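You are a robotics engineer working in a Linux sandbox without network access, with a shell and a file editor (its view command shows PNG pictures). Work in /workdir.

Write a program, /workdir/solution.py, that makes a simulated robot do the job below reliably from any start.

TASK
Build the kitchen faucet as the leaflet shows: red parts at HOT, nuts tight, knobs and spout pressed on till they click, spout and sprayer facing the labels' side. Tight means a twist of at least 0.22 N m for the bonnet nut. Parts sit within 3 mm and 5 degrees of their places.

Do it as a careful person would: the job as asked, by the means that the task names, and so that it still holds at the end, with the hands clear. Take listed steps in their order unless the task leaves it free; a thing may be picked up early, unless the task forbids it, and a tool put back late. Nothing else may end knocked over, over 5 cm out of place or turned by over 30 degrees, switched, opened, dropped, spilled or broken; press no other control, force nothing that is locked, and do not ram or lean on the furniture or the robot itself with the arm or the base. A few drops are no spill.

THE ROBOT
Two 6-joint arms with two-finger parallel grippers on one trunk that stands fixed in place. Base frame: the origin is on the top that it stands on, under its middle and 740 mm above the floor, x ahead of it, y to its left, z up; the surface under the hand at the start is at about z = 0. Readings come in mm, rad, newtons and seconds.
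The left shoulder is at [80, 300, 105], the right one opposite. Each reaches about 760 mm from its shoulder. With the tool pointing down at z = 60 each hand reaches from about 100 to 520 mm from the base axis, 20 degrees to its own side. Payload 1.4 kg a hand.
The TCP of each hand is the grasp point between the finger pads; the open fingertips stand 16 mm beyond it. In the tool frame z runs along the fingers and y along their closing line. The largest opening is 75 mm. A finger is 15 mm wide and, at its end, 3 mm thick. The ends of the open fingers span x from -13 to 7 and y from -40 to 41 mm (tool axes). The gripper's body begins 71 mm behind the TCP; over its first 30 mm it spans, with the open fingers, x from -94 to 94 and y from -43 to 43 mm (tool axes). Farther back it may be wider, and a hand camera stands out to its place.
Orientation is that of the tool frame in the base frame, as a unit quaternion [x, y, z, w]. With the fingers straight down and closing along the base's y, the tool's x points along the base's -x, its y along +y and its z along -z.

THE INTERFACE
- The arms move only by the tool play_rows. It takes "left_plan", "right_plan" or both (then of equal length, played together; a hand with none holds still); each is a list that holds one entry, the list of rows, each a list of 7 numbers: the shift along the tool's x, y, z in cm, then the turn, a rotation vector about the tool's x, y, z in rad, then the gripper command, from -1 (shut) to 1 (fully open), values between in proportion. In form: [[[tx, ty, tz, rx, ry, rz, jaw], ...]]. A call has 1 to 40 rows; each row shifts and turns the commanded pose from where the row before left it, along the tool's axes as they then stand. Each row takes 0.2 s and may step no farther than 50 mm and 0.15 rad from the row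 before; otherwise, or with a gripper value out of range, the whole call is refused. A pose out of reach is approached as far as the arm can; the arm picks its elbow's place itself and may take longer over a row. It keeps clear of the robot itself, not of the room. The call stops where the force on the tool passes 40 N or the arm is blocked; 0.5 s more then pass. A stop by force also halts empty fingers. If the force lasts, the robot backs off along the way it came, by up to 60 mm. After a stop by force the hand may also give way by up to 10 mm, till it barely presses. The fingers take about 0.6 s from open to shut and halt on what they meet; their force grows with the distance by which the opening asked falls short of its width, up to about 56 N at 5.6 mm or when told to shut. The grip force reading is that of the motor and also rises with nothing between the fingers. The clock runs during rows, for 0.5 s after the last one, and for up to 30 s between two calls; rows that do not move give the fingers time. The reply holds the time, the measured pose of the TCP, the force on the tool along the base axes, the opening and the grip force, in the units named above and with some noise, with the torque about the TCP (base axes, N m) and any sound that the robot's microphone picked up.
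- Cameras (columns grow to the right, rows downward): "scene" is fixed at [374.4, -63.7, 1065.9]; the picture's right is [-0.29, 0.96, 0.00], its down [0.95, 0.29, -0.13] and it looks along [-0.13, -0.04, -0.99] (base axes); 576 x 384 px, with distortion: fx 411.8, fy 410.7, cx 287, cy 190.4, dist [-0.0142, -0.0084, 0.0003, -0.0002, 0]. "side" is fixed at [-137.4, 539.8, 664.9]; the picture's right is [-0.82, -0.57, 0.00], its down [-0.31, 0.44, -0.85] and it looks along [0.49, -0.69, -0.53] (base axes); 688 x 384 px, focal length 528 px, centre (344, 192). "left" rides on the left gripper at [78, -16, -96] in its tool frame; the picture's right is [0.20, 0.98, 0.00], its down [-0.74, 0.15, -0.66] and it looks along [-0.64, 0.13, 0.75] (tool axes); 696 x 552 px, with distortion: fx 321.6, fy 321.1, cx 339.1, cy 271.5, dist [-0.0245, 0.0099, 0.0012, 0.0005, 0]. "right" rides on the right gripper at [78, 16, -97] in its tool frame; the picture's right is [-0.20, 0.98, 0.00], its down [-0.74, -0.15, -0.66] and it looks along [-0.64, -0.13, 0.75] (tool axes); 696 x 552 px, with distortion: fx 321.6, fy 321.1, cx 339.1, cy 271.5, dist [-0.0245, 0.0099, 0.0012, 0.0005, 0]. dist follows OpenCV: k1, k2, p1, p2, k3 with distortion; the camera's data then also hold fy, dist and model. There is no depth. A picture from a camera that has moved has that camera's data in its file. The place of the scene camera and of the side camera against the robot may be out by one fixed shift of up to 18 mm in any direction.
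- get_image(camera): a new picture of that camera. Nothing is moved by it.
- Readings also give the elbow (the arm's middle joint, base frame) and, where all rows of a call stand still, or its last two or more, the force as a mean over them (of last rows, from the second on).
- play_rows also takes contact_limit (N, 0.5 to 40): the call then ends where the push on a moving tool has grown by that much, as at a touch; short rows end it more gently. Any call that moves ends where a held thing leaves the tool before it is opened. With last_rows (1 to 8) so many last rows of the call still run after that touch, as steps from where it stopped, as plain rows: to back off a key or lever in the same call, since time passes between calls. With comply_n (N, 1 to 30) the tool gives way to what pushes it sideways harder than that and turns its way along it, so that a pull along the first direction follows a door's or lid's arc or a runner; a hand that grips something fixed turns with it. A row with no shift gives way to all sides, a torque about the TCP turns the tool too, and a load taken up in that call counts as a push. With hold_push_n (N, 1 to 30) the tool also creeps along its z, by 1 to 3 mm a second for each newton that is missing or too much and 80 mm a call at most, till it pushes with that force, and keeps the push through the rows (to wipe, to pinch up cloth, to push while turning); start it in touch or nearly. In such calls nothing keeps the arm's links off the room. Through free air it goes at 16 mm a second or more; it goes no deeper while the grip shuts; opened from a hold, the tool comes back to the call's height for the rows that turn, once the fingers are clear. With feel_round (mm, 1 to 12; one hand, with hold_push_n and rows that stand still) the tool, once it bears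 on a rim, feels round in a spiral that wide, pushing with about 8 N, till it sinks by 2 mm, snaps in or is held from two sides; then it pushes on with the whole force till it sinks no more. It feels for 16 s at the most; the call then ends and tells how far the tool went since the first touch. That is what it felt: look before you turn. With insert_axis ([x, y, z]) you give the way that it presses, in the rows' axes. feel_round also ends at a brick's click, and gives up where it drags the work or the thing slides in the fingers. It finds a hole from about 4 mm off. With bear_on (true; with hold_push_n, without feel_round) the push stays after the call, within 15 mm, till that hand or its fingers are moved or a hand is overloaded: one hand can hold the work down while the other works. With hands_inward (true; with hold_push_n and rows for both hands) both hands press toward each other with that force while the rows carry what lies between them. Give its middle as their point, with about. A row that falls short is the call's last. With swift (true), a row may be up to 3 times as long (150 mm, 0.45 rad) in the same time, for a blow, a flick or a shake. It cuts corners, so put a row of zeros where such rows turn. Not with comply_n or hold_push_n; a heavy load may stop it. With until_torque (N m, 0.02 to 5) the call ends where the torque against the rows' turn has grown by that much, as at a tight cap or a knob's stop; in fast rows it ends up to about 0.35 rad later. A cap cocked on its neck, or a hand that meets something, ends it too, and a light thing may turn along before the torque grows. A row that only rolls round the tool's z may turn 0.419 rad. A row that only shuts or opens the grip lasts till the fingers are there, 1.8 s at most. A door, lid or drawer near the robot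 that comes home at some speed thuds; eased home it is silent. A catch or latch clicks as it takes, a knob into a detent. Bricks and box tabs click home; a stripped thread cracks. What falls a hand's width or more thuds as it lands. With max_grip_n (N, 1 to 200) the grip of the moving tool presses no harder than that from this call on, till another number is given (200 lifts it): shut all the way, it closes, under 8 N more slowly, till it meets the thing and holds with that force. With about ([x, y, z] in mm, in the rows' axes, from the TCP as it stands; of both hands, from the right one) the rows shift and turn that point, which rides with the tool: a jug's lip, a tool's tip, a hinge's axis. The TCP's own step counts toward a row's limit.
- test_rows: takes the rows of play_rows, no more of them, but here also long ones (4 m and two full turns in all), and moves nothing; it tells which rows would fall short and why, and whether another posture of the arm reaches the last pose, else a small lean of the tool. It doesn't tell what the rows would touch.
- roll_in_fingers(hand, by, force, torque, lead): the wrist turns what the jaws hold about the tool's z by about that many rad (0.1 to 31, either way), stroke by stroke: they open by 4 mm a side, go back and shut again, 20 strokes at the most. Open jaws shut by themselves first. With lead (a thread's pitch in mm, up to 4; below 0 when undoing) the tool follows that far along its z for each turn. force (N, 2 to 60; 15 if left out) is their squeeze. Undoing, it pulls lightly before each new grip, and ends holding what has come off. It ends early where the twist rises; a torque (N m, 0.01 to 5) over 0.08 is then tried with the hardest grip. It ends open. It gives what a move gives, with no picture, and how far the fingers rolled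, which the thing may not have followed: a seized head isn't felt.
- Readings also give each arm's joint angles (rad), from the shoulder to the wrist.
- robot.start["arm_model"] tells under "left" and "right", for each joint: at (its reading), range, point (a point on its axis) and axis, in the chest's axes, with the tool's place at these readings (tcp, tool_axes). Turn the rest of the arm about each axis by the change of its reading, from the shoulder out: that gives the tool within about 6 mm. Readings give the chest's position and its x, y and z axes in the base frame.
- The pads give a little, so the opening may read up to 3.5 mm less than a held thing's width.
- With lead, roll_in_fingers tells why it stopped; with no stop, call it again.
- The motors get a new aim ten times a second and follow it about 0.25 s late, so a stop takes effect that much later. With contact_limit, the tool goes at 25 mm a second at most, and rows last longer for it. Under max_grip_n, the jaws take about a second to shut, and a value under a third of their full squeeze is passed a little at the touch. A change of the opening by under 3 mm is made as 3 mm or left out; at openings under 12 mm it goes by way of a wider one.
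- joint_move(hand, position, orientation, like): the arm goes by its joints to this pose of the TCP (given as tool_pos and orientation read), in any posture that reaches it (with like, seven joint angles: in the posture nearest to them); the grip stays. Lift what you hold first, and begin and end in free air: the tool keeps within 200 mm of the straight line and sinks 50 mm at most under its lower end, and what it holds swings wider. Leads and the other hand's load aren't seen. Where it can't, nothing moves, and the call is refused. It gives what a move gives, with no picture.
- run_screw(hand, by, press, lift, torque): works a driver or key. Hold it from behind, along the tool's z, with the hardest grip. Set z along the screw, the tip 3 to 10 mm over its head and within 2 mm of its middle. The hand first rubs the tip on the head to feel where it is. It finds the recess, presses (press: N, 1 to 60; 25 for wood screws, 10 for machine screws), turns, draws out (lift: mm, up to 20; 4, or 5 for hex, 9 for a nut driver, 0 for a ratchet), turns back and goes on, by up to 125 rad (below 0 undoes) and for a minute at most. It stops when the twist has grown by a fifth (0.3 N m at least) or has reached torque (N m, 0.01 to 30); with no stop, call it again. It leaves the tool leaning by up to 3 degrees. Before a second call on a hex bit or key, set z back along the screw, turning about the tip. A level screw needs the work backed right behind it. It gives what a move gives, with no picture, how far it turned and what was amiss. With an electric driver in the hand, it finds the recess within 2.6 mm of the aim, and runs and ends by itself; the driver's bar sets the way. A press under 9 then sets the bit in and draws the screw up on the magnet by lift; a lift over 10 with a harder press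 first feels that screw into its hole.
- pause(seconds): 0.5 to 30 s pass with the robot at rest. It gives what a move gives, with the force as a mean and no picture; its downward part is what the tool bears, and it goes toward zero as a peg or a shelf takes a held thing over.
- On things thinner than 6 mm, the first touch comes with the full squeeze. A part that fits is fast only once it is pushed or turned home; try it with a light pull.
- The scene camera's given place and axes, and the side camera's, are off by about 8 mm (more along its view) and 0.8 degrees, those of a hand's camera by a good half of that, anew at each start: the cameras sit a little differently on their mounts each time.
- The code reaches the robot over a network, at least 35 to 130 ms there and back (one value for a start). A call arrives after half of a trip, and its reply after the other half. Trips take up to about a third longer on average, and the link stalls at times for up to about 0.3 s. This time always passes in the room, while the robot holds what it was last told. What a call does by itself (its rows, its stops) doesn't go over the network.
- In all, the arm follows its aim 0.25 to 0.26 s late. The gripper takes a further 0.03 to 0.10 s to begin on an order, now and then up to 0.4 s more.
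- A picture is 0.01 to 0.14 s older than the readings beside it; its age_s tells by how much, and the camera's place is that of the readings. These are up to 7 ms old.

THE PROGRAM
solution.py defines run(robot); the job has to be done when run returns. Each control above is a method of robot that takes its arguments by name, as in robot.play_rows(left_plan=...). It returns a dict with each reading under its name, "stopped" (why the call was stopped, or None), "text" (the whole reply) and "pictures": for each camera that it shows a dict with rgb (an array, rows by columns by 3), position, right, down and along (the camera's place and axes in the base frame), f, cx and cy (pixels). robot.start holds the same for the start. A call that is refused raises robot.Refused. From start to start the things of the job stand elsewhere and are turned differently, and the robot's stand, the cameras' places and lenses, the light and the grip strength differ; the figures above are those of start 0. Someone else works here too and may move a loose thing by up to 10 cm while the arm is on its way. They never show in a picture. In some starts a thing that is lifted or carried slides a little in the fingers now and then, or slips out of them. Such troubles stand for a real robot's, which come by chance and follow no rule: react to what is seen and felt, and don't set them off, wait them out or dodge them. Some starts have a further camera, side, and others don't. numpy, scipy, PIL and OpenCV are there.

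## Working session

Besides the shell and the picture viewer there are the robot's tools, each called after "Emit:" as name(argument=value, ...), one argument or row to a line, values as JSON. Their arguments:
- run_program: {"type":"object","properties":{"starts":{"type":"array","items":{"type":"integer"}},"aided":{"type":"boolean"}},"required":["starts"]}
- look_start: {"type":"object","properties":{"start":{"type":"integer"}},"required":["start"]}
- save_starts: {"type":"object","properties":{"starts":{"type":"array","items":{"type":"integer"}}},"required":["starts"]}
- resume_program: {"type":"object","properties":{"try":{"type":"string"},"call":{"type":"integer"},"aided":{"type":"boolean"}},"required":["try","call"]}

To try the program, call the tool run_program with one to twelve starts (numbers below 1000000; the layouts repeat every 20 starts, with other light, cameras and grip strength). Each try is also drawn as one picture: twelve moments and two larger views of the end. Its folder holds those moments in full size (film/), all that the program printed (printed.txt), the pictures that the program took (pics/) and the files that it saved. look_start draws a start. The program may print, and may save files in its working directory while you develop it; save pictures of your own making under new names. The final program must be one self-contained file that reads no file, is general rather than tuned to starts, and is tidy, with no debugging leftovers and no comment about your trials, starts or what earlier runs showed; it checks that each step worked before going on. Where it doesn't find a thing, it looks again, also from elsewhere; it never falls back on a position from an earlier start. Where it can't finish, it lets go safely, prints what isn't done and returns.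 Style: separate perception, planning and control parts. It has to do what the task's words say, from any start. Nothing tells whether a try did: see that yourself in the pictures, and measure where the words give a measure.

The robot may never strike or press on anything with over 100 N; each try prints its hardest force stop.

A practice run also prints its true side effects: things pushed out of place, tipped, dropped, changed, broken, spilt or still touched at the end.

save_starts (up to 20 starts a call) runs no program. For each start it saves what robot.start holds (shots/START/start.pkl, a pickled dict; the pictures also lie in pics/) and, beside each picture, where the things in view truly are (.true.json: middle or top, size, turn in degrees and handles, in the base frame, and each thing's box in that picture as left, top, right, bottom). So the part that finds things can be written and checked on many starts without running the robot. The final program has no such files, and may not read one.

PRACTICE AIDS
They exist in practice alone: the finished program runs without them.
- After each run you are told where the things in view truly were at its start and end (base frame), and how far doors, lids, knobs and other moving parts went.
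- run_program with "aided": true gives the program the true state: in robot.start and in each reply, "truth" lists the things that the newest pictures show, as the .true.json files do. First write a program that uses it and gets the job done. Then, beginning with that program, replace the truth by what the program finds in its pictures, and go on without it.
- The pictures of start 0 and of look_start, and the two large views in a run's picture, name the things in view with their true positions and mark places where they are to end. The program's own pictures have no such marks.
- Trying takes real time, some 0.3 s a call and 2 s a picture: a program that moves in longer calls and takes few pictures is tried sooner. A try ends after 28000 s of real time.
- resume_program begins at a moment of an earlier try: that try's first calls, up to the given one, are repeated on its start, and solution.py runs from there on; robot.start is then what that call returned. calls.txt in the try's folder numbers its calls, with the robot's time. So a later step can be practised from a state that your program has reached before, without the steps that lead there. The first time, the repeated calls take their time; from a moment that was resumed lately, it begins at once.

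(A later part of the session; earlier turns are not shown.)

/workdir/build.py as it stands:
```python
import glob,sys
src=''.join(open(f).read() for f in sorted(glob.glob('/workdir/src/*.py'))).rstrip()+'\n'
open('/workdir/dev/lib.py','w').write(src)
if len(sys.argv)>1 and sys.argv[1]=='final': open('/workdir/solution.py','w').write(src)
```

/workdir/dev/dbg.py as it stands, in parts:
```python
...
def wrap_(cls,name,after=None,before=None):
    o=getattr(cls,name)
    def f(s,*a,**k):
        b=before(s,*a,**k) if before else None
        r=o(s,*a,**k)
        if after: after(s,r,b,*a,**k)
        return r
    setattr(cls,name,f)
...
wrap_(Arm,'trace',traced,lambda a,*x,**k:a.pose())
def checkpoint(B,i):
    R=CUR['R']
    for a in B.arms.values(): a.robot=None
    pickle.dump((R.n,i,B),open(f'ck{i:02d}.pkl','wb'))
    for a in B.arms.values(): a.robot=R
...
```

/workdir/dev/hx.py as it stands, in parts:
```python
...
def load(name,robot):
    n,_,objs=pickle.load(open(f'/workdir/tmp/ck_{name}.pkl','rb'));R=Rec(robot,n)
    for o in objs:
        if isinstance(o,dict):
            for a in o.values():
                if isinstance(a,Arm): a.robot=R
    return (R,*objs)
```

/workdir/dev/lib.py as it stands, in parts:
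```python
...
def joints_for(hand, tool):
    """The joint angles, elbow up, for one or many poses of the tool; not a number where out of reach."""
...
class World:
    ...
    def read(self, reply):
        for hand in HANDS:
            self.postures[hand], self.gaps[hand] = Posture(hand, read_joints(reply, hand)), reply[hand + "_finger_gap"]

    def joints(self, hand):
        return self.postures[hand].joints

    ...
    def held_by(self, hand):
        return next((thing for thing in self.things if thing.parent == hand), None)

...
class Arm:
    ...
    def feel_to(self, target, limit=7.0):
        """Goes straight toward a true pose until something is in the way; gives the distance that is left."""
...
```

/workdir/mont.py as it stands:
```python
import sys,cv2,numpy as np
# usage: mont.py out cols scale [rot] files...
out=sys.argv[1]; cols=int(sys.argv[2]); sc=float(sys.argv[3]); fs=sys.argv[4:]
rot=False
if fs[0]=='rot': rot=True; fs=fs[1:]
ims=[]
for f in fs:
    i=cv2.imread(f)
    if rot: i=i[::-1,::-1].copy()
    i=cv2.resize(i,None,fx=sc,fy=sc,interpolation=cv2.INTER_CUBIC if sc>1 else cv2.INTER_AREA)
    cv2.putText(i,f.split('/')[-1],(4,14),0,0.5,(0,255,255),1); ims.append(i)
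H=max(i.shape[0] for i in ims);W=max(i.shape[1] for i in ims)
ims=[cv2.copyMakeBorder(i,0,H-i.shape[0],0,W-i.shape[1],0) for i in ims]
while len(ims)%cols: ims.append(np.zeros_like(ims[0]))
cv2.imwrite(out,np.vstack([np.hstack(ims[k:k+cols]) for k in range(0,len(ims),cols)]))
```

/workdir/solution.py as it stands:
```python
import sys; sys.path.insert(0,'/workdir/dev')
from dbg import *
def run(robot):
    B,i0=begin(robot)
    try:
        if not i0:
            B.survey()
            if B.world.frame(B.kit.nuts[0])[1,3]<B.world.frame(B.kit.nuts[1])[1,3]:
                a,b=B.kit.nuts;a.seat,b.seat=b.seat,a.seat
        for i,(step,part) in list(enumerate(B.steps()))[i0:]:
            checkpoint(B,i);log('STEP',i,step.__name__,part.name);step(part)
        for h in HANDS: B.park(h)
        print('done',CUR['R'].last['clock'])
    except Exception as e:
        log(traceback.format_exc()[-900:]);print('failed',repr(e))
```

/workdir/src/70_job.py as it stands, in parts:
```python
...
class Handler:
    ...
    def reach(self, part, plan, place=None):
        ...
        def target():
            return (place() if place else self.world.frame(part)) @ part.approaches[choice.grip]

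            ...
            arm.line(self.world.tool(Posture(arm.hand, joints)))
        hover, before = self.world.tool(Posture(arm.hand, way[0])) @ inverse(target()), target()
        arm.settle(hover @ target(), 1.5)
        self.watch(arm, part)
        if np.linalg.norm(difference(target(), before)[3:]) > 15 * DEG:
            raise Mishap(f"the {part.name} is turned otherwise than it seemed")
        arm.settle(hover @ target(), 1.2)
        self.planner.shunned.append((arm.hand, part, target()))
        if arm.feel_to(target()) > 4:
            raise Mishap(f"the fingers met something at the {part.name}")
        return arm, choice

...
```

```bash
cd /workdir && cat runs/026_start0/log.txt | cut -c1-250; echo ------; grep -v "route\|settled" runs/026_start5/log.txt | sed -n '14,400p' | cut -c1-230
```

```text
[31 52s] stock body [375.2 -196.3] -0 | holder [280.9 -462.6] 72 | spout [334.1 -478.4] -108 | deck plate [219.2 -156.0] 40 | red knob [442.0 -145.1] -0 | blue knob [452.2 12.5] -0 | side sprayer [450.6 -458.5] 166 | red cartridge [62.1 -56.3] 151 | 
[31 52s] STEP 0 seat deck plate
[31 52s]   route r [25, 21] 0.6s
[34 81s]    see r deck plate 0.81/0.7 1.8mm 0.2d
[34 81s]   route r [21] 0.0s
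[37 84s]    see r deck plate 0.80/0.7 0.5mm 0.5d
[38 85s]   felt [0.1 -0.0 0.3] [0.1 -0.1 -0.1] F [0.1, -0.1, 0.7]
[38 85s]  reached deck plate right cost 0.8 pitch 10 head 131 goal 0 miss [0.1 -0.0 0.3]
[39 87s]   gap 53.3 55.6
[41 88s]    see r deck plate 0.40/0.7 4.0mm 8.0d
[41 88s]   route r [-1, 21, 19] 0.5s
[42 91s]   >> stopped in row 6 (right hand): the held thing left the tool; the commanded pose is now the measured one
[42 91s]           ~~~~^^^^^^
  File "/workdir/dev/lib.py", line 1928, in seat
    self.set_down(arm, part, body, goals, extra)
    ~~~~~~~~~~~~~^^^^^^^^^^^^^^^^^^^^^^^^^^^^^^^
  File "/workdir/dev/lib.py", line 1826, in set_down
    self.travel(arm, raised(arm.hand, arm.readings_for(tool(part.entry + 8)), (0, 16))[-1])
    ~~~~~~~~~~~^^^^^^^^^^^^^^^^^^^^^^^^^^^^^^^^^^^^^^^^^^^^^^^^^^^^^^^^^^^^^^^^^^^^^^^^^^^^
  File "/workdir/dev/lib.py", line 1691, in travel
    arm.follow(postures, [np.clip(15 + room, 15, 45) for room in rooms])
    ~~~~~~~~~~^^^^^^^^^^^^^^^^^^^^^^^^^^^^^^^^^^^^^^^^^^^^^^^^^^^^^^^^^^
  File "/workdir/dev/lib.py", line 1627, in follow
    self.play(poses)
    ~~~~~~~~~^^^^^^^
  File "/workdir/dev/lib.py", line 1613, in play
    raise Mishap(self.reply["stopped"])
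lib.Mishap: stopped in row 6 (right hand): the held thing left the tool; the commanded pose is now the measured one

------
[55 106s]   bear 0 moved [-0.2 0.2 -0.0] [-0.0 -0.0 0.1] F [-0.3, 0.3, -0.9] T [-0.02, 0.0, 0.01]
[60 110s]    see r body 0.86/0.4 0.7mm 0.0d; deck plate 0.85/0.6 1.3mm 0.5d
[60 110s]  confirm deck plate depth 0.0 [0.5 0.6 0.7 0.2]
[60 110s] STEP 1 seat red cartridge
[62 114s]    yaw red cartridge was 158 now -112 true [69] 1 0 1 -0 -1 -2 -4 -5 -6 -6 -4 -3 -1 3 4 8 5 4 2 1 1 0 2 -2 -2 -1 0 1 -0 -0
[62 114s]    see r red cartridge 0.70/1.0 0.7mm 0.4d; red cartridge 0.73/1.0 0.0mm 0.2d
[65 117s]    yaw red cartridge was -113 now -113 true [69] 9 6 2 2 -0 -1 -0 0 0 0 0 -1 -0 -1 0 -1 -1 -0 1 1 1 -2 -3 -5 -6 -5 -3 0 2 2
[65 117s]    see r red cartridge 0.78/1.0 0.5mm 0.4d
[67 121s]   felt [0.9 0.2 0.4] [0.1 -0.2 0.0] F [0.8, 0.5, 0.8]
[67 121s]  reached red cartridge right cost 0.5 pitch 20 head 67 goal 1 miss [0.9 0.2 0.4]
[68 122s]   gap 10.5 59.2
[70 124s]    yaw red cartridge was -113 now -113 true [69] 11 9 4 2 2 0 1 1 -0 -1 -1 -2 -2 0 -0 -1 -1 1 -0 2 2 -0 -3 -4 -4 -4 -2 3 2 5
[70 124s]    see r red cartridge 0.84/0.7 1.1mm 1.6d
[72 127s]    yaw red cartridge was -179 now -179 true [3] 13 10 6 5 3 1 2 1 -0 -2 -4 -4 -4 -4 -3 -3 -3 -2 -0 2 2 1 -2 -1 -2 -2 0 5 5 8
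[72 127s]    see r red cartridge 0.84/0.7 0.1mm 0.3d; body 0.73/0.4 3.1mm 0.2d; deck plate 0.69/0.6 0.4mm 0.4d; red knob 0.91/0.5 0.1mm 0.1d
[75 131s]    yaw red cartridge was 180 now 180 true [2] 12 10 4 3 3 1 1 0 -0 -2 -3 -4 -5 -4 -3 -3 -3 -1 -1 2 2 0 -1 -1 -3 -2 0 2 2 7
[75 131s]    see r red cartridge 0.84/0.7 0.1mm 0.2d; body 0.74/0.4 1.0mm 0.1d; deck plate 0.70/0.5 0.2mm 0.1d; red knob 0.88/0.6 0.1mm 0.1d
[76 131s]    yaw red cartridge was -180 now -180 true [2] 12 10 5 3 2 1 1 0 -1 -3 -4 -5 -5 -4 -3 -3 -3 -2 -0 1 2 1 -2 -1 -2 -2 0 2 2 7
[76 131s]    see r red cartridge 0.84/0.7 0.1mm 0.2d; body 0.74/0.4 0.1mm 0.0d; deck plate 0.75/0.5 0.1mm 0.0d; red knob 0.88/0.6 0.1mm 0.1d
[77 135s]   felt [0.1 0.1 4.4] [-0.0 0.1 0.1] F [0.5, 1.9, 3.0]
[79 141s]   felt [-1.0 -0.2 2.6] [0.4 -0.2 -0.9] F [0.2, 2.0, 2.6]
[80 142s]   bear 0 moved [-0.0 -0.3 -0.0] [-0.0 -0.1 -0.1] F [2.8, 3.1, 2.1] T [0.0, 0.01, -0.02]
[85 146s]    see r body 0.76/0.4 0.3mm 0.2d; deck plate 0.72/0.6 0.1mm 0.0d; red knob 0.89/0.5 0.1mm 0.1d; red cartridge 0.82/0.6 0.8mm 0.3d
[85 146s]  confirm red cartridge depth 0.0 [0.6 0.7 0.3 -0.9]
[85 146s] STEP 2 seat blue cartridge
[87 149s]    yaw blue cartridge was 136 now -122 true [257] 1 -2 -2 -3 -4 -4 -4 -4 -3 -4 -4 -2 -1 -0 3 3 3 5 1 0 2 -0 -1 0 1 2 3 3 4 1
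[87 149s]    see r blue knob 0.91/0.8 0.8mm 0.1d; bonnet nut 0.84/1.0 1.8mm 0.1d; blue cartridge 0.81/1.0 0.6mm 3.6d; blue cartridge 0.84/1.0 0.0mm 1.0d
[92 156s]    yaw blue cartridge was -121 now -121 true [257] 5 2 3 3 1 -1 -0 1 -0 0 4 4 5 3 1 -1 -2 -3 -4 -6 -5 -7 -6 -6 -4 -4 -1 0 1 3
[92 156s]    see r blue knob 0.84/0.8 0.3mm 0.0d; bonnet nut 0.85/1.0 0.3mm 0.0d; blue cartridge 0.80/1.0 0.2mm 0.1d
[93 158s]   felt [1.0 1.7 2.7] [0.7 -0.2 -0.2] F [0.0, 1.6, 0.8]
[93 158s]  reached blue cartridge right cost 0.5 pitch 10 head 14 goal 1 miss [1.0 1.7 2.7]
[94 159s]   gap 10.5 59.2
[96 160s]    yaw blue cartridge was -121 now -121 true [258] 4 3 1 3 2 -1 1 0 -1 1 2 4 4 4 1 -1 -3 -5 -6 -6 -5 -7 -4 -5 -4 -4 -1 -0 2 2
[96 160s]    see r blue cartridge 0.82/0.6 0.7mm 1.1d; bonnet nut 0.84/1.0 0.1mm 0.0d
[98 165s]    yaw blue cartridge was -180 now -180 true [199] 4 2 1 2 0 -1 -1 -0 -1 -0 0 1 3 4 2 0 -0 -2 -1 -3 -1 -3 -2 -2 -3 -2 0 0 2 4
[98 165s]    see r blue cartridge 0.77/0.6 0.3mm 0.2d; body 0.72/0.5 1.6mm 0.2d; deck plate 0.85/0.2 0.3mm 0.1d
[101 169s]    yaw blue cartridge was 180 now 180 true [198] 4 3 2 4 1 0 -1 -0 -1 -1 -0 3 3 3 3 1 -1 -3 -1 -2 -1 -4 -0 -1 -0 -1 1 2 2 3
[101 169s]    see r blue cartridge 0.77/0.6 0.2mm 0.2d; body 0.69/0.5 0.0mm 0.1d
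[102 169s]    yaw blue cartridge was 180 now 180 true [198] 4 2 2 4 0 -1 -1 -1 -1 -1 -0 2 2 3 3 0 -1 -2 -0 -2 -1 -4 -0 -1 0 -0 2 1 2 2
[102 169s]    see r blue cartridge 0.78/0.6 0.1mm 0.0d; body 0.69/0.5 0.0mm 0.0d
[105 177s]   >> stopped in row 5 (right hand): the force on the tool changed by as much as was asked; the commanded pose now lies on the row's line, as far along as the tool got
[106 178s]   >> stopped in row 1 (right hand): the force on the tool changed by as much as was asked; the commanded pose now lies on the row's line, as far along as the tool got
[106 178s]   felt [-0.3 -1.1 7.5] [0.1 -0.4 -0.0] F [0.4, 0.2, 0.5]
[108 184s]   felt [-0.5 -0.5 7.0] [0.2 -0.7 -0.1] F [0.8, 0.0, 7.1]
[110 191s]   felt [0.7 -0.7 2.3] [-0.0 -0.2 -0.7] F [1.2, 0.5, 4.6]
[111 191s]   bear 0 moved [0.2 -0.7 -0.1] [-0.0 0.0 -0.1] F [-1.2, 0.0, 0.7] T [-0.02, 0.05, -0.05]
[116 196s]    see r body 0.70/0.5 0.4mm 0.1d; deck plate 0.84/0.2 0.1mm 0.0d; spout 0.76/0.6 0.7mm 0.2d; blue cartridge 0.90/0.5 1.3mm 0.3d
[116 196s]  confirm blue cartridge depth 0.0 [0.8 -0.6 0.5 -0.8]
[116 196s] STEP 3 seat bonnet nut
[118 201s]    see r bonnet nut 0.88/0.7 1.0mm 0.1d; bonnet nut 0.78/1.0 1.2mm 0.0d
[122 205s]    see r bonnet nut 0.92/0.5 0.4mm 0.0d; bonnet nut 0.82/1.0 0.3mm 0.1d
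[123 207s]   felt [1.3 2.0 1.9] [0.6 -0.2 -0.1] F [0.2, 0.2, 1.3]
[123 207s]  reached bonnet nut right cost 1.1 pitch 10 head -15 goal 4 miss [1.3 2.0 1.9]
[124 208s]   gap 33.2 58.9
[126 209s]    see r bonnet nut 0.83/0.7 0.2mm 0.3d; bonnet nut 0.88/1.0 0.6mm 0.0d
[128 214s]    see r bonnet nut 0.86/0.7 0.1mm 0.3d; body 0.68/0.6 0.6mm 0.1d; deck plate 0.80/0.5 0.1mm 0.0d; blue cartridge 0.85/0.4 0.1mm 0.2d
[132 220s]    see r bonnet nut 0.84/0.7 0.0mm 0.0d; body 0.68/0.7 0.4mm 0.1d; deck plate 0.77/0.5 0.0mm 0.0d
[134 222s]    see r bonnet nut 0.84/0.7 0.0mm 0.0d; body 0.67/0.7 0.7mm 0.1d; deck plate 0.73/0.5 0.1mm 0.0d
[136 227s]   felt [0.3 -0.1 1.6] [0.3 -0.3 -0.2] F [0.8, 0.7, 2.8]
[137 228s]   bear 0 moved [0.1 -0.1 0.3] [0.1 0.0 -0.0] F [1.8, 0.5, 0.0] T [0.03, 0.02, 0.02]
[142 232s]    see r body 0.69/0.6 0.3mm 0.0d; deck plate 0.74/0.4 0.1mm 0.0d; blue cartridge 0.82/0.3 0.1mm 0.0d; bonnet nut 0.89/0.7 0.7mm 0.6d
[142 232s]  confirm bonnet nut depth 0.0 [0.2 -0.7 0.3 0.0]
[142 232s] STEP 4 tighten bonnet nut
[144 236s]    see r body 0.80/0.4 2.1mm 0.2d; deck plate 0.70/0.4 0.2mm 0.1d; blue cartridge 0.65/0.3 0.0mm 0.0d; bonnet nut 0.90/0.7 0.5mm 0.1d
[149 242s]    see r body 0.78/0.4 1.0mm 0.2d; deck plate 0.78/0.4 0.1mm 0.0d; blue cartridge 0.69/0.3 0.0mm 0.0d; bonnet nut 0.88/0.7 0.1mm 0.0d
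[150 244s]   felt [1.3 0.4 -0.3] [0.0 -0.4 -0.1] F [1.3, 0.0, 0.1]
[150 244s]  reached bonnet nut right cost 1.5 pitch 10 head 120 goal -3.6651914291880923 miss [1.3 0.4 -0.3]
[151 246s]   gap 34.3 22.6
[152 254s]   stroke 34 rows -> True turned 150.2 F [-1.5, -0.7, 0.1] T [-0.06, 0.06, 0.03] gap 34.3
[153 254s]   bear 0 moved [0.4 0.2 -0.0] [-0.1 -0.1 0.1] F [-0.7, 0.1, -0.3] T [-0.02, 0.12, -0.01]
[156 263s]   gap 34.3 22.7
[157 272s]   stroke 34 rows -> True turned 150.4 F [0.5, 1.0, -0.3] T [-0.06, 0.06, 0.08] gap 34.3
[158 273s]   bear 0 moved [0.2 0.5 -0.5] [-0.0 -0.0 0.2] F [-2.3, 0.1, -0.3] T [0.0, 0.06, -0.02]
[161 282s]   gap 34.3 22.8
[162 289s]   stroke 34 rows -> True turned 150.5 F [0.2, -0.6, -0.5] T [-0.03, 0.04, 0.01] gap 34.3
[163 290s]   bear 0 moved [0.4 -0.1 -0.1] [0.0 -0.0 0.1] F [-1.5, -0.5, 0.1] T [-0.01, 0.1, -0.02]
[166 299s]   gap 34.3 22.9
[167 307s]   stroke 34 rows -> True turned 150.4 F [-3.2, 0.5, 0.1] T [0.03, -0.15, 0.02] gap 34.3
[168 308s]   bear 0 moved [0.6 -0.4 0.1] [0.1 0.0 -0.0] F [1.0, 0.8, -0.9] T [0.03, -0.13, -0.06]
[171 317s]   gap 34.0 22.9
[172 325s]   stroke 34 rows -> True turned 150.1 F [-1.8, 0.2, 0.3] T [-0.01, -0.13, 0.04] gap 33.5
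[173 326s]   bear 0 moved [0.4 -0.0 0.2] [0.0 -0.1 -0.0] F [-1.9, -0.3, 0.7] T [0.07, -0.2, -0.02]
[176 335s]   gap 33.5 22.8
[177 338s]   >> stopped in row 8 (right hand): the torque grew by the amount asked; the commanded pose is now the measured one
[177 338s]   stroke 34 rows -> False turned -38.7 F [0.0, 0.2, 1.5] T [-0.06, -0.01, -0.04] gap 33.5
[178 338s]   bear 0 moved [0.1 -0.3 0.1] [-0.0 0.0 -0.0] F [0.4, 0.1, 0.0] T [-0.03, 0.04, -0.07]
[181 342s]   gap 33.8 58.8
[182 348s]   >> stopped in row 13 (right hand): the torque grew by the amount asked; the commanded pose is now the measured one
[182 348s]   stroke 36 rows -> False turned -14.9 F [0.9, -1.0, 0.1] T [-0.04, -0.08, -0.04] gap 32.9
[182 348s]   twist 0.04 head -74.6 lag 0.0
[183 348s]   bear 0 moved [-0.1 -0.1 0.1] [-0.0 0.0 -0.0] F [0.4, 0.3, 0.2] T [-0.07, -0.03, 0.01]
[190 354s]    see r body 0.80/0.4 0.6mm 0.1d; deck plate 0.79/0.5 0.1mm 0.0d; blue cartridge 0.82/0.3 0.0mm 0.0d; bonnet nut 0.89/0.7 0.1mm 0.1d
[190 354s]  confirm bonnet nut depth 5.7 [0.1 -5.7 0.1 0.0]
[190 354s] STEP 5 seat bonnet nut
[192 360s]    see r bonnet nut 0.82/1.0 1.9mm 0.0d
[197 366s]    see r bonnet nut 0.74/1.0 0.6mm 0.0d
[198 368s]   felt [-0.1 0.1 -2.9] [-0.2 0.1 -0.0] F [1.5, 3.2, 2.2]
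[198 368s]  reached bonnet nut right cost 1.2 pitch 20 head 120 goal 20 miss [-0.1 0.1 -2.9]
[199 369s]   gap 34.0 59.0
[201 370s]    see r bonnet nut 0.86/0.7 0.6mm 0.4d
[203 375s]    see r bonnet nut 0.81/0.7 0.1mm 0.0d; deck plate 0.77/0.3 1.6mm 0.2d; red cartridge 0.82/0.6 0.5mm 0.2d; red knob 0.90/1.0 0.4mm 0.1d; blue knob 0.86/0.7 0.7mm 0.1d
[206 378s]    see r bonnet nut 0.78/0.7 0.0mm 0.0d; deck plate 0.77/0.3 0.6mm 0.1d; red cartridge 0.80/0.4 0.2mm 0.0d; red knob 0.88/1.0 0.1mm 0.1d; blue knob 0.79/0.8 0.1mm 0.0d
[210 385s]    see r bonnet nut 0.78/0.7 0.1mm 0.0d; deck plate 0.77/0.3 0.7mm 0.1d; red cartridge 0.35/0.4 0.0mm 0.0d; red knob 0.87/1.0 1.1mm 0.1d; blue knob 0.78/0.8 0.8mm 0.1d
[214 393s]   felt [0.1 1.0 1.7] [0.6 -0.1 0.1] F [1.4, 1.4, 3.0]
[215 394s]   bear 0 moved [0.3 -0.2 -0.0] [-0.1 0.0 -0.0] F [-1.3, -0.4, -0.3] T [-0.18, -0.15, -0.05]
[220 398s]    see r deck plate 0.79/0.3 0.6mm 0.1d; red cartridge 0.70/0.3 0.1mm 0.0d; red knob 0.86/1.0 1.1mm 0.1d; blue knob 0.79/0.8 0.6mm 0.0d; bonnet nut 0.88/0.7 0.8mm 0.6d
[220 398s]  confirm bonnet nut depth 0.0 [0.4 -0.7 0.7 0.0]
[220 398s] STEP 6 tighten bonnet nut
[222 402s]    see r red cartridge 0.79/0.3 0.9mm 0.1d; red knob 0.78/0.6 1.3mm 0.1d; blue knob 0.87/0.7 0.9mm 0.0d; bonnet nut 0.84/0.7 0.3mm 0.0d
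[226 406s]    see r red cartridge 0.81/0.3 0.5mm 0.0d; red knob 0.85/0.4 0.6mm 0.0d; blue knob 0.85/0.5 0.4mm 0.0d; bonnet nut 0.83/0.7 0.2mm 0.0d
[228 410s]   felt [0.3 0.5 -3.2] [-0.3 0.4 -0.0] F [-0.8, 0.3, -0.2]
[228 410s]  reached bonnet nut right cost 1.9 pitch 20 head 120 goal -2.617993877991495 miss [0.3 0.5 -3.2]
[229 412s]   gap 34.0 22.9
[230 420s]   stroke 24 rows -> True turned -149.9 F [-3.0, -3.1, 0.3] T [0.0, 0.06, 0.03] gap 33.5
[231 420s]   bear 0 moved [0.4 -0.2 0.2] [0.1 0.0 0.0] F [-1.2, 0.2, -0.9] T [0.0, 0.0, -0.01]
[234 428s]   gap 33.5 23.0
[235 436s]   stroke 24 rows -> True turned -150.1 F [-1.1, -0.9, 0.6] T [-0.14, 0.05, 0.04] gap 33.5
[236 437s]   bear 0 moved [-0.1 0.3 0.2] [0.1 0.0 0.0] F [-0.6, -1.1, -1.7] T [-0.12, 0.03, 0.02]
[239 445s]   gap 33.5 23.1
[240 454s]   stroke 24 rows -> True turned -150.0 F [-3.0, -2.6, -0.6] T [0.12, -0.09, 0.08] gap 33.5
[241 455s]   bear 0 moved [0.7 -0.5 0.6] [0.2 -0.2 0.0] F [3.5, 3.4, 2.5] T [-0.23, 0.19, -0.02]
[244 463s]   gap 33.2 22.7
[245 470s]   stroke 24 rows -> True turned -149.8 F [-3.4, -4.7, 0.2] T [0.15, -0.08, 0.08] gap 33.5
[246 470s]   bear 0 moved [-0.2 0.3 0.6] [0.2 -0.1 -0.1] F [3.0, 4.3, 3.3] T [-0.04, 0.07, 0.02]
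[249 478s]   gap 33.2 23.2
[250 486s]   stroke 24 rows -> True turned -150.0 F [-1.5, -2.3, 0.6] T [0.04, -0.01, 0.04] gap 33.2
[251 487s]   bear 0 moved [0.5 -0.8 0.7] [0.2 -0.2 0.0] F [2.9, 3.5, 3.2] T [-0.13, 0.1, -0.06]
[254 494s]   gap 33.2 22.7
[255 502s]   stroke 24 rows -> True turned -150.0 F [-2.9, -4.3, 0.2] T [0.16, -0.07, 0.05] gap 33.2
[256 503s]   bear 0 moved [0.2 -0.1 0.5] [0.1 -0.1 0.1] F [2.3, 2.8, 2.7] T [-0.18, 0.11, 0.0]
[259 511s]   gap 33.2 23.3
[260 519s]   stroke 24 rows -> True turned -149.9 F [-3.2, -3.2, 0.3] T [0.2, -0.11, 0.05] gap 33.2
[261 520s]   bear 0 moved [1.2 -0.6 0.5] [0.2 -0.1 -0.1] F [2.1, 3.4, 3.2] T [-0.22, 0.12, 0.02]
[264 528s]   gap 33.2 21.2
[265 530s]   >> stopped in row 7 (right hand): the torque grew by the amount asked; the commanded pose is now the measured one
[265 530s]   stroke 24 rows -> False turned -31.4 F [-0.8, -1.5, -1.3] T [0.01, 0.08, -0.07] gap 33.2
[266 530s]   bear 0 moved [-0.1 0.1 -0.0] [-0.1 0.1 0.0] F [-2.5, -2.0, -2.7] T [0.01, -0.05, -0.05]
[269 534s]   gap 32.7 59.0
[270 538s]   >> stopped in row 7 (right hand): the torque grew by the amount asked; the commanded pose is now the measured one
[270 538s]   stroke 36 rows -> False turned -6.3 F [0.6, -0.3, -1.1] T [-0.03, 0.1, 0.03] gap 32.7
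[270 538s]   twist 0.03 head -65.7 lag 0.0
[271 538s]   bear 0 moved [-0.1 0.1 -0.2] [-0.1 0.1 0.0] F [-4.3, -3.5, -4.0] T [0.13, -0.25, 0.02]
[278 544s]    see r red cartridge 0.86/0.3 0.2mm 0.0d; red knob 0.83/0.5 0.2mm 0.0d; blue knob 0.90/0.7 0.2mm 0.0d; bonnet nut 0.82/0.7 0.4mm 0.2d
[278 544s]  confirm bonnet nut depth 5.7 [0.2 -5.5 0.2 0.0]
[278 544s] STEP 7 seat red knob
[280 548s]    see r bonnet nut 0.71/0.4 2.0mm 0.2d; blue knob 0.74/0.9 1.1mm 0.0d; red knob 0.75/1.0 1.0mm 0.5d
[285 554s]    see r bonnet nut 0.66/0.3 0.3mm 0.1d; blue knob 0.70/1.0 0.1mm 1.1d; red knob 0.72/1.0 0.1mm 0.3d
[286 556s]   felt [1.3 1.1 1.9] [0.4 -0.5 -0.1] F [1.4, 2.5, 0.1]
[286 556s]  reached red knob right cost 0.6 pitch 20 head 75 goal 22 miss [1.3 1.1 1.9]
[287 558s]   gap 45.4 59.3
[289 559s]    see r red knob 0.60/0.7 0.5mm 0.7d; bonnet nut 0.72/0.3 0.8mm 0.1d; blue knob 0.68/1.0 0.5mm 0.0d
[291 562s]    see r red knob 0.62/0.7 0.1mm 0.1d; red cartridge 0.67/0.2 1.2mm 0.1d; bonnet nut 0.82/0.8 0.2mm 0.0d; blue knob 0.83/1.0 0.5mm 0.0d
[295 568s]    see r red knob 0.62/0.7 0.1mm 0.1d; bonnet nut 0.84/0.7 0.6mm 0.1d; blue knob 0.80/1.0 0.2mm 0.0d
[299 574s]    see r red knob 0.63/0.7 0.0mm 0.1d; bonnet nut 0.82/0.7 0.5mm 0.1d; blue knob 0.80/1.0 0.1mm 0.0d
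[301 578s]   >> stopped in row 3 (right hand): the force on the tool changed by as much as was asked; the commanded pose now lies on the row's line, as far along as the tool got
[302 579s]   felt [0.5 1.6 1.7] [0.4 0.1 0.1] F [2.5, 0.9, 2.5]
[303 580s]   bear 0 moved [-0.1 0.2 -0.0] [-0.0 -0.0 0.0] F [-0.1, 0.2, 0.8] T [0.0, -0.04, -0.01]
[308 584s]    see r bonnet nut 0.91/0.3 0.4mm 0.1d; blue knob 0.82/1.0 0.2mm 0.0d; red knob 0.69/1.0 1.2mm 0.3d
[308 584s]  confirm red knob depth 0.0 [1.1 -0.6 0.4 0.0]
[308 584s] STEP 8 press red knob
[310 586s]    see r bonnet nut 0.87/0.2 0.3mm 0.0d; blue knob 0.81/1.0 0.4mm 0.0d; red knob 0.70/1.0 0.6mm 0.1d
[315 592s]    see r bonnet nut 0.87/0.3 0.3mm 0.1d; blue knob 0.79/1.0 0.4mm 0.0d; red knob 0.68/1.0 0.4mm 0.1d
[316 594s]   felt [0.9 0.1 -1.5] [-0.1 0.0 0.0] F [2.9, 2.7, 1.2]
[316 594s]  reached red knob right cost 0.2 pitch 20 head 60 goal None miss [0.9 0.1 -1.5]
[317 596s]   gap 45.4 58.6
[318 597s]   bear 6 moved [-0.7 -0.3 -1.3] [-0.2 0.1 0.2] F [2.0, 1.8, 5.2] T [-0.02, 0.01, 0.01]
[319 598s]   bear 13 moved [-1.0 -0.6 -1.3] [-0.0 0.2 0.0] F [-0.3, -0.6, 9.5] T [0.03, -0.01, -0.01]
[320 600s]   >> heard: snap
[320 600s]   bear 19 moved [-0.9 -1.3 -2.3] [-0.2 0.2 -0.2] F [-0.2, -0.3, 16.1] T [-0.01, -0.03, 0.04]
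[321 602s]   bear 0 moved [2.4 1.3 3.2] [0.6 -0.7 0.0] F [0.5, 1.6, 0.2] T [-0.12, -0.05, -0.01]
[326 606s]    see r red knob 0.70/1.0 0.6mm 0.4d
[326 606s]  confirm red knob depth 2.0 [0.9 -1.7 0.3 0.0]
[326 606s] STEP 9 seat blue knob
[328 610s]    see r bonnet nut 0.83/0.3 1.1mm 0.2d; blue knob 0.65/1.0 0.3mm 0.0d
[332 614s]    see r blue knob 0.66/1.0 0.7mm 0.1d
[336 622s]   felt [0.1 0.7 4.7] [0.5 -0.4 -0.1] F [-0.2, 1.6, 0.8]
[336 622s] Traceback (most recent call last):
  File "solution.py", line 11, in run
    checkpoint(B,i);log('STEP',i,step.__name__,part.name);step(part)
                                                          ~~~~^^^^^^
  File "/workdir/dev/lib.py", line 1925, in seat
    arm, _ = self.take(part, direct)
             ~~~~~~~~~^^^^^^^^^^^^^^
  File "/workdir/dev/lib.py", line 1797, in take
    arm, choice = self.reach(part, plan)
                  ~~~~~~~~~~^^^^^^^^^^^^
  File "/workdir/dev/dbg.py", line 23, in f
    r=o(s,*a,**k)
  File "/workdir/dev/lib.py", line 1787, in reach
    raise Mishap(f"the fingers met something at the {part.name}")
lib.Mishap: the fingers met something at the blue knob
```

```bash
cd /workdir && grep "settled\|felt" runs/026_start5/log.txt | cut -c1-100 | awk '{$1="";$2="";print}' | tail -32; python3 mont.py tmp/a.png 2 0.45 runs/026_start0/o0037.jpg runs/026_start0/o0041.jpg runs/026_start5/o0087.jpg runs/026_start5/o0096.jpg
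```

```text
  settled x2 [-0.1 0.0 -0.3] [0.2 0.1 0.1]
  felt [-0.3 -1.1 7.5] [0.1 -0.4 -0.0] F [0.4, 0.2, 0.5]
  felt [-0.5 -0.5 7.0] [0.2 -0.7 -0.1] F [0.8, 0.0, 7.1]
  felt [0.7 -0.7 2.3] [-0.0 -0.2 -0.7] F [1.2, 0.5, 4.6]
  settled x1 [1.4 0.0 -0.8] [-0.2 -0.1 -0.2]
  felt [1.3 2.0 1.9] [0.6 -0.2 -0.1] F [0.2, 0.2, 1.3]
  settled x2 [0.6 0.1 -2.2] [-0.2 0.2 0.1]
  settled x1 [-0.1 -0.1 -0.3] [-0.1 -0.0 -0.1]
  settled x1 [-0.5 -0.3 0.3] [0.1 0.0 -0.1]
  felt [0.3 -0.1 1.6] [0.3 -0.3 -0.2] F [0.8, 0.7, 2.8]
  settled x2 [0.7 -0.6 -1.1] [-0.1 -0.0 0.1]
  felt [1.3 0.4 -0.3] [0.0 -0.4 -0.1] F [1.3, 0.0, 0.1]
  settled x2 [0.4 -0.2 1.6] [-0.0 -0.0 -0.0]
  felt [-0.1 0.1 -2.9] [-0.2 0.1 -0.0] F [1.5, 3.2, 2.2]
  settled x1 [0.0 -0.1 -1.3] [-0.4 0.3 0.1]
  settled x3 [0.0 -1.0 -1.7] [-0.2 0.0 -0.0]
  settled x3 [0.6 0.5 2.1] [0.4 -0.1 0.0]
  felt [0.1 1.0 1.7] [0.6 -0.1 0.1] F [1.4, 1.4, 3.0]
  settled x1 [0.5 -0.9 -1.7] [-0.3 -0.0 -0.1]
  settled x1 [-0.5 -0.2 -1.2] [-0.2 0.2 -0.0]
  felt [0.3 0.5 -3.2] [-0.3 0.4 -0.0] F [-0.8, 0.3, -0.2]
  settled x2 [-0.6 -0.4 0.1] [-0.2 0.2 -0.0]
  felt [1.3 1.1 1.9] [0.4 -0.5 -0.1] F [1.4, 2.5, 0.1]
  settled x2 [0.0 -0.2 -1.5] [-0.1 0.2 0.0]
  settled x3 [0.3 0.1 -0.6] [0.0 -0.1 0.0]
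  settled x1 [0.1 -0.5 -0.1] [0.1 0.2 0.1]
  felt [0.5 1.6 1.7] [0.4 0.1 0.1] F [2.5, 0.9, 2.5]
  settled x2 [0.1 0.1 -1.7] [-0.3 0.2 0.1]
  felt [0.9 0.1 -1.5] [-0.1 0.0 0.0] F [2.9, 2.7, 1.2]
  settled x1 [-1.1 -0.5 0.3] [-0.0 -0.0 -0.0]
  settled x3 [0.3 0.8 -0.0] [0.0 -0.0 -0.1]
  felt [0.1 0.7 4.7] [0.5 -0.4 -0.1] F [-0.2, 1.6, 0.8]
```

View /workdir/tmp/a.png

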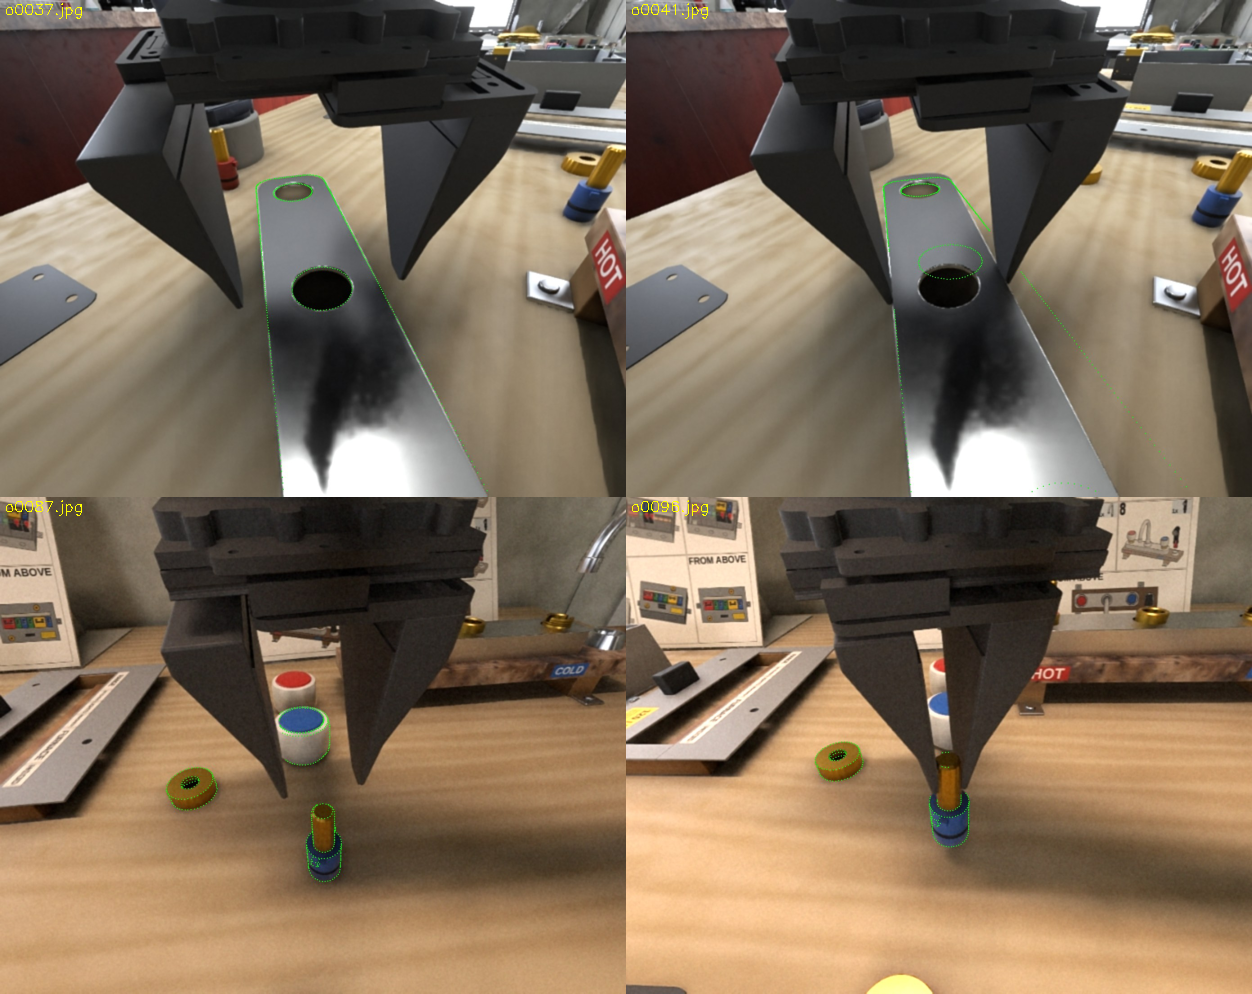

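```bash
cd /workdir && python3 - <<'E'
p='/workdir/dev/dbg.py';s=open(p).read()
s=s.replace('''def checkpoint(B,i):''','''LAG=open('lag.pkl','wb')
def played(a,r,b,poses,**k):
    h=a.hand;pickle.dump(dict(n=CUR['R'].n,hand=h,q0=b[0],c0=b[1],q=a.world.joints(h).copy(),c=joints_for(h,a.command),way=joints_for(h,np.array(poses)),trim=a.trim.copy(),borne=a.borne,k=k,ok=r,F=a.reply[h+'_force'],T=a.reply[h+'_wrist_torque'],by=sys._getframe(2).f_code.co_name,held=getattr(a.world.held_by(h),'name',None)),LAG);LAG.flush()
import sys
wrap_(Arm,'play',played,lambda a,*x,**k:(a.world.joints(a.hand).copy(),joints_for(a.hand,a.command)))
def checkpoint(B,i):''')
open(p,'w').write(s)
p='/workdir/src/70_job.py';s=open(p).read()
s=s.replace("if arm.feel_to(target()) > 4:","if arm.feel_to(target()) > 6:")
open(p,'w').write(s)
E
python3 build.py; sed -i "s#B,i0=begin(robot.*#B,i0=begin(robot,'/workdir/runs/026_start5/ck09.pkl')#" solution.py; sed -n 324,328p runs/026_start5/calls.txt; python3 -c "
import sys,pickle;sys.path.insert(0,'dev');import lib;print(pickle.load(open('runs/026_start5/ck09.pkl','rb'))[:2])"
```

```text
324 604.9 s play_rows
325 605.9 s play_rows
326 605.9 s get_image
327 609.7 s play_rows
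328 609.7 s get_image
(326, 9)
```

Emit:
resume_program(
  try="026_start5",
  call=326,
  aided=true,
)

```text
start 5: the program ran to its end; ended at 763 s after 118 calls; force stops 0; side effects: none; picture: runs/027_start5/film.png
truly, at the start (base frame, mm): deck plate middle [257.0, -130.0, 13.0], turned 96.0 degrees; red cartridge middle [160.0, -85.0, 27.0], turned -21.0 degrees; blue cartridge middle [165.0, 91.0, 27.0], turned 167.0 degrees; spout ring middle [171.0, -237.0, 8.0], turned -164.0 degrees; side sprayer middle [247.0, -362.0, 60.0], turned -85.0 degrees; bonnet nut middle [239.0, 185.0, 6.0], turned -120.0 degrees; red knob middle [356.0, 99.0, 19.0], turned 84.0 degrees; bonnet nut middle [84.0, 109.0, 6.0], turned 65.0 degrees; blue knob middle [278.0, 96.0, 19.0], turned 105.0 degrees; spout middle [451.0, -342.0, 100.0], turned 177.0 degrees; panel cover middle [345.0, 345.0, 30.0], turned -180.0 degrees; cover rest middle [345.0, 345.0, 9.0], turned -90.0 degrees; parts holder middle [392.0, -400.0, 15.0], turned -93.0 degrees; faucet leaflet middle [594.0, -23.0, 133.0], turned -86.0 degrees; panel leaflet middle [614.0, 620.0, 133.0], turned -90.0 degrees
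truly, at the end (base frame, mm): deck plate middle [376.0, -94.0, 58.0], turned 90.0 degrees; red cartridge middle [375.0, 7.0, 80.0], turned -93.0 degrees; blue cartridge middle [375.0, -197.0, 80.0], turned 87.0 degrees; spout ring middle [375.0, -95.0, 78.0], turned -149.0 degrees; side sprayer middle [247.0, -362.0, 60.0], turned -85.0 degrees; bonnet nut middle [375.0, 7.0, 77.0], turned 159.0 degrees; red knob middle [375.0, 7.0, 107.0], turned 69.0 degrees; bonnet nut middle [375.0, -197.0, 77.0], turned 120.0 degrees; blue knob middle [375.0, -197.0, 107.0], turned 60.0 degrees; spout middle [316.0, -94.0, 149.0], turned -91.0 degrees; faucet leaflet middle [594.0, -23.0, 133.0], turned -86.0 degrees; parts holder middle [393.0, -400.0, 15.0], turned -93.0 degrees
failed Mishap('the spout does not sit right')
```

```bash
cd /workdir && grep -v "route\|settled" runs/027_start5/log.txt | sed -n '/STEP 11/,$p' | cut -c1-200 | head -50; ls runs/027_start5/*.jpg | tail -9 | tr '\n' ' '
```

```text
[369 661s] STEP 11 seat spout ring
[371 665s]    see r body 0.76/0.4 0.4mm 0.1d; spout ring 0.76/1.0 0.3mm 0.0d
[374 668s]    see r spout ring 0.77/1.0 0.6mm 0.1d
[377 673s]   felt [0.5 0.2 1.4] [-0.1 -0.2 0.1] F [0.6, 0.7, 1.3]
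[377 673s]  reached spout ring right cost 1.3 pitch 10 head -15 goal 1 miss [0.5 0.2 1.4]
[378 675s]   gap 41.3 58.5
[380 676s]    see r spout ring 0.81/0.8 1.5mm 0.7d
[382 679s]    see r spout ring 0.72/0.8 0.2mm 0.2d; body 0.75/0.5 1.1mm 0.2d; deck plate 0.84/0.4 0.1mm 0.0d; red knob 0.62/0.8 0.8mm 0.1d; blue knob 0.64/1.0 1.1mm 0.2d; bonnet nut 0.95/0.4 0.1mm 0.0
[385 683s]    see r spout ring 0.69/0.8 0.1mm 0.1d; body 0.73/0.5 0.9mm 0.1d; deck plate 0.85/0.4 0.0mm 0.0d; red knob 0.53/0.7 0.2mm 0.1d; blue knob 0.57/1.0 0.1mm 0.1d; bonnet nut 0.95/0.4 0.0mm 0.0
[386 683s]    see r spout ring 0.70/0.8 0.0mm 0.0d; body 0.74/0.5 0.0mm 0.0d; deck plate 0.84/0.4 0.0mm 0.0d; red knob 0.58/0.7 0.1mm 0.1d; blue knob 0.58/1.0 0.0mm 0.0d; bonnet nut 0.94/0.4 0.0mm 0.0
[387 686s]   felt [0.1 -0.4 2.2] [0.2 -0.0 -0.1] F [1.9, 1.0, 3.0]
[388 687s]   bear 0 moved [0.0 -0.1 0.2] [0.0 -0.0 -0.0] F [-0.4, 0.8, 0.6] T [0.03, 0.04, 0.03]
[393 691s]    see r body 0.75/0.5 0.2mm 0.0d; deck plate 0.85/0.4 0.0mm 0.0d; red knob 0.64/0.9 0.1mm 0.0d; blue knob 0.65/1.0 0.0mm 0.0d; bonnet nut 0.93/0.4 0.0mm 0.0d; bonnet nut 0.96/0.3 0.0mm 0.0
[393 691s]  confirm spout ring depth 0.0 [0.4 0.2 0.6 0.0]
[393 691s] STEP 12 seat spout
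[395 698s]    see r spout 0.61/0.6 1.8mm 0.4d
[401 706s]    see r spout 0.61/0.7 1.0mm 0.1d
[402 708s]   felt [1.7 1.3 -1.7] [0.1 -0.2 0.0] F [2.6, 0.8, 2.0]
[402 708s]  reached spout right cost 1.1 pitch 31 head -115 goal 0 miss [1.7 1.3 -1.7]
[403 709s]   gap 18.9 59.1
[405 710s]    see r spout 0.70/0.7 0.9mm 4.3d
[407 717s]    see r spout 0.76/0.7 1.0mm 0.5d
[412 724s]    see r spout 0.74/0.7 0.3mm 0.1d; red knob 0.83/0.6 0.7mm 0.1d; blue knob 0.87/0.9 0.2mm 0.0d
[413 724s]    see r spout 0.73/0.7 0.1mm 0.0d; red knob 0.85/0.6 0.0mm 0.0d; blue knob 0.87/0.9 0.0mm 0.0d
[414 727s]   >> stopped in row 4 (right hand): the force on the tool changed by as much as was asked; the commanded pose now lies on the row's line, as far along as the tool got
[415 728s]   felt [-0.5 0.6 2.1] [0.0 0.0 0.1] F [-1.1, -0.4, -2.4]
[416 728s]   bear 0 moved [0.7 -0.3 -0.6] [-0.4 0.2 0.0] F [0.2, -0.3, 1.7] T [0.04, -0.09, -0.01]
[421 733s]    see r blue knob 0.87/1.0 0.2mm 0.0d; spout 0.72/0.6 0.9mm 2.4d
[421 733s]  confirm spout depth 0.0 [0.4 -0.2 1.8 -0.7]
[421 733s] STEP 13 face spout
[421 733s] STEP 14 press spout
[423 735s]    see r spout 0.51/0.4 1.4mm 0.8d
[430 744s]    see r deck plate 0.82/0.2 0.6mm 0.1d; red knob 0.79/0.9 0.4mm 0.0d; blue knob 0.79/1.0 0.3mm 0.0d; bonnet nut 0.81/0.2 0.0mm 0.0d; spout ring 0.70/0.4 0.2mm 0.1d; spout 0.65/0.5 0.5mm 0.
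[432 749s]   felt [-0.8 -1.2 0.8] [-0.1 0.0 -0.0] F [3.2, 2.7, 1.9]
[432 749s]  reached spout right cost 0.6 pitch 21 head -1 goal None miss [-0.8 -1.2 0.8]
[433 750s]   gap 18.1 59.0
[434 751s]   bear 6 moved [-0.6 -0.3 -1.1] [0.2 0.1 -0.0] F [-1.3, 0.2, 3.1] T [0.03, -0.12, -0.03]
[435 752s]   bear 13 moved [-0.8 0.4 -0.8] [0.1 0.0 0.1] F [1.4, 1.4, 13.5] T [0.04, 0.02, 0.02]
[436 753s]   bear 19 moved [-1.4 -0.1 -1.8] [0.2 -0.1 0.1] F [-0.1, -1.4, 16.5] T [0.03, -0.02, 0.07]
[437 754s]   >> heard: snap
[437 754s]   bear 26 moved [1.5 0.3 -4.9] [0.2 -0.1 -0.2] F [0.6, 0.9, 22.7] T [-0.47, 0.06, -0.12]
[438 757s]   bear 0 moved [4.0 1.0 6.1] [0.7 -1.7 -0.3] F [0.4, 2.3, 1.1] T [-0.6, 0.08, -0.13]
[444 762s]    see r spout 0.73/0.4 1.5mm 2.6d
[444 762s]  confirm spout depth 2.0 [7.3 -1.5 1.6 -2.0]
[444 762s] Traceback (most recent call last):
  File "solution.py", line 11, in run
    checkpoint(B,i);log('STEP',i,step.__name__,part.name);step(part)
                                                          ~~~~^^^^^^
  File "/workdir/dev/lib.py", line 1991, in press
    self.confirm(part, self.depth(part))
runs/027_start5/o0401.jpg runs/027_start5/o0405.jpg runs/027_start5/o0407.jpg runs/027_start5/o0412.jpg runs/027_start5/o0413.jpg runs/027_start5/o0421.jpg runs/027_start5/o0423.jpg runs/027_start5/o0430.jpg runs/027_start5/o0444.jpg 
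```

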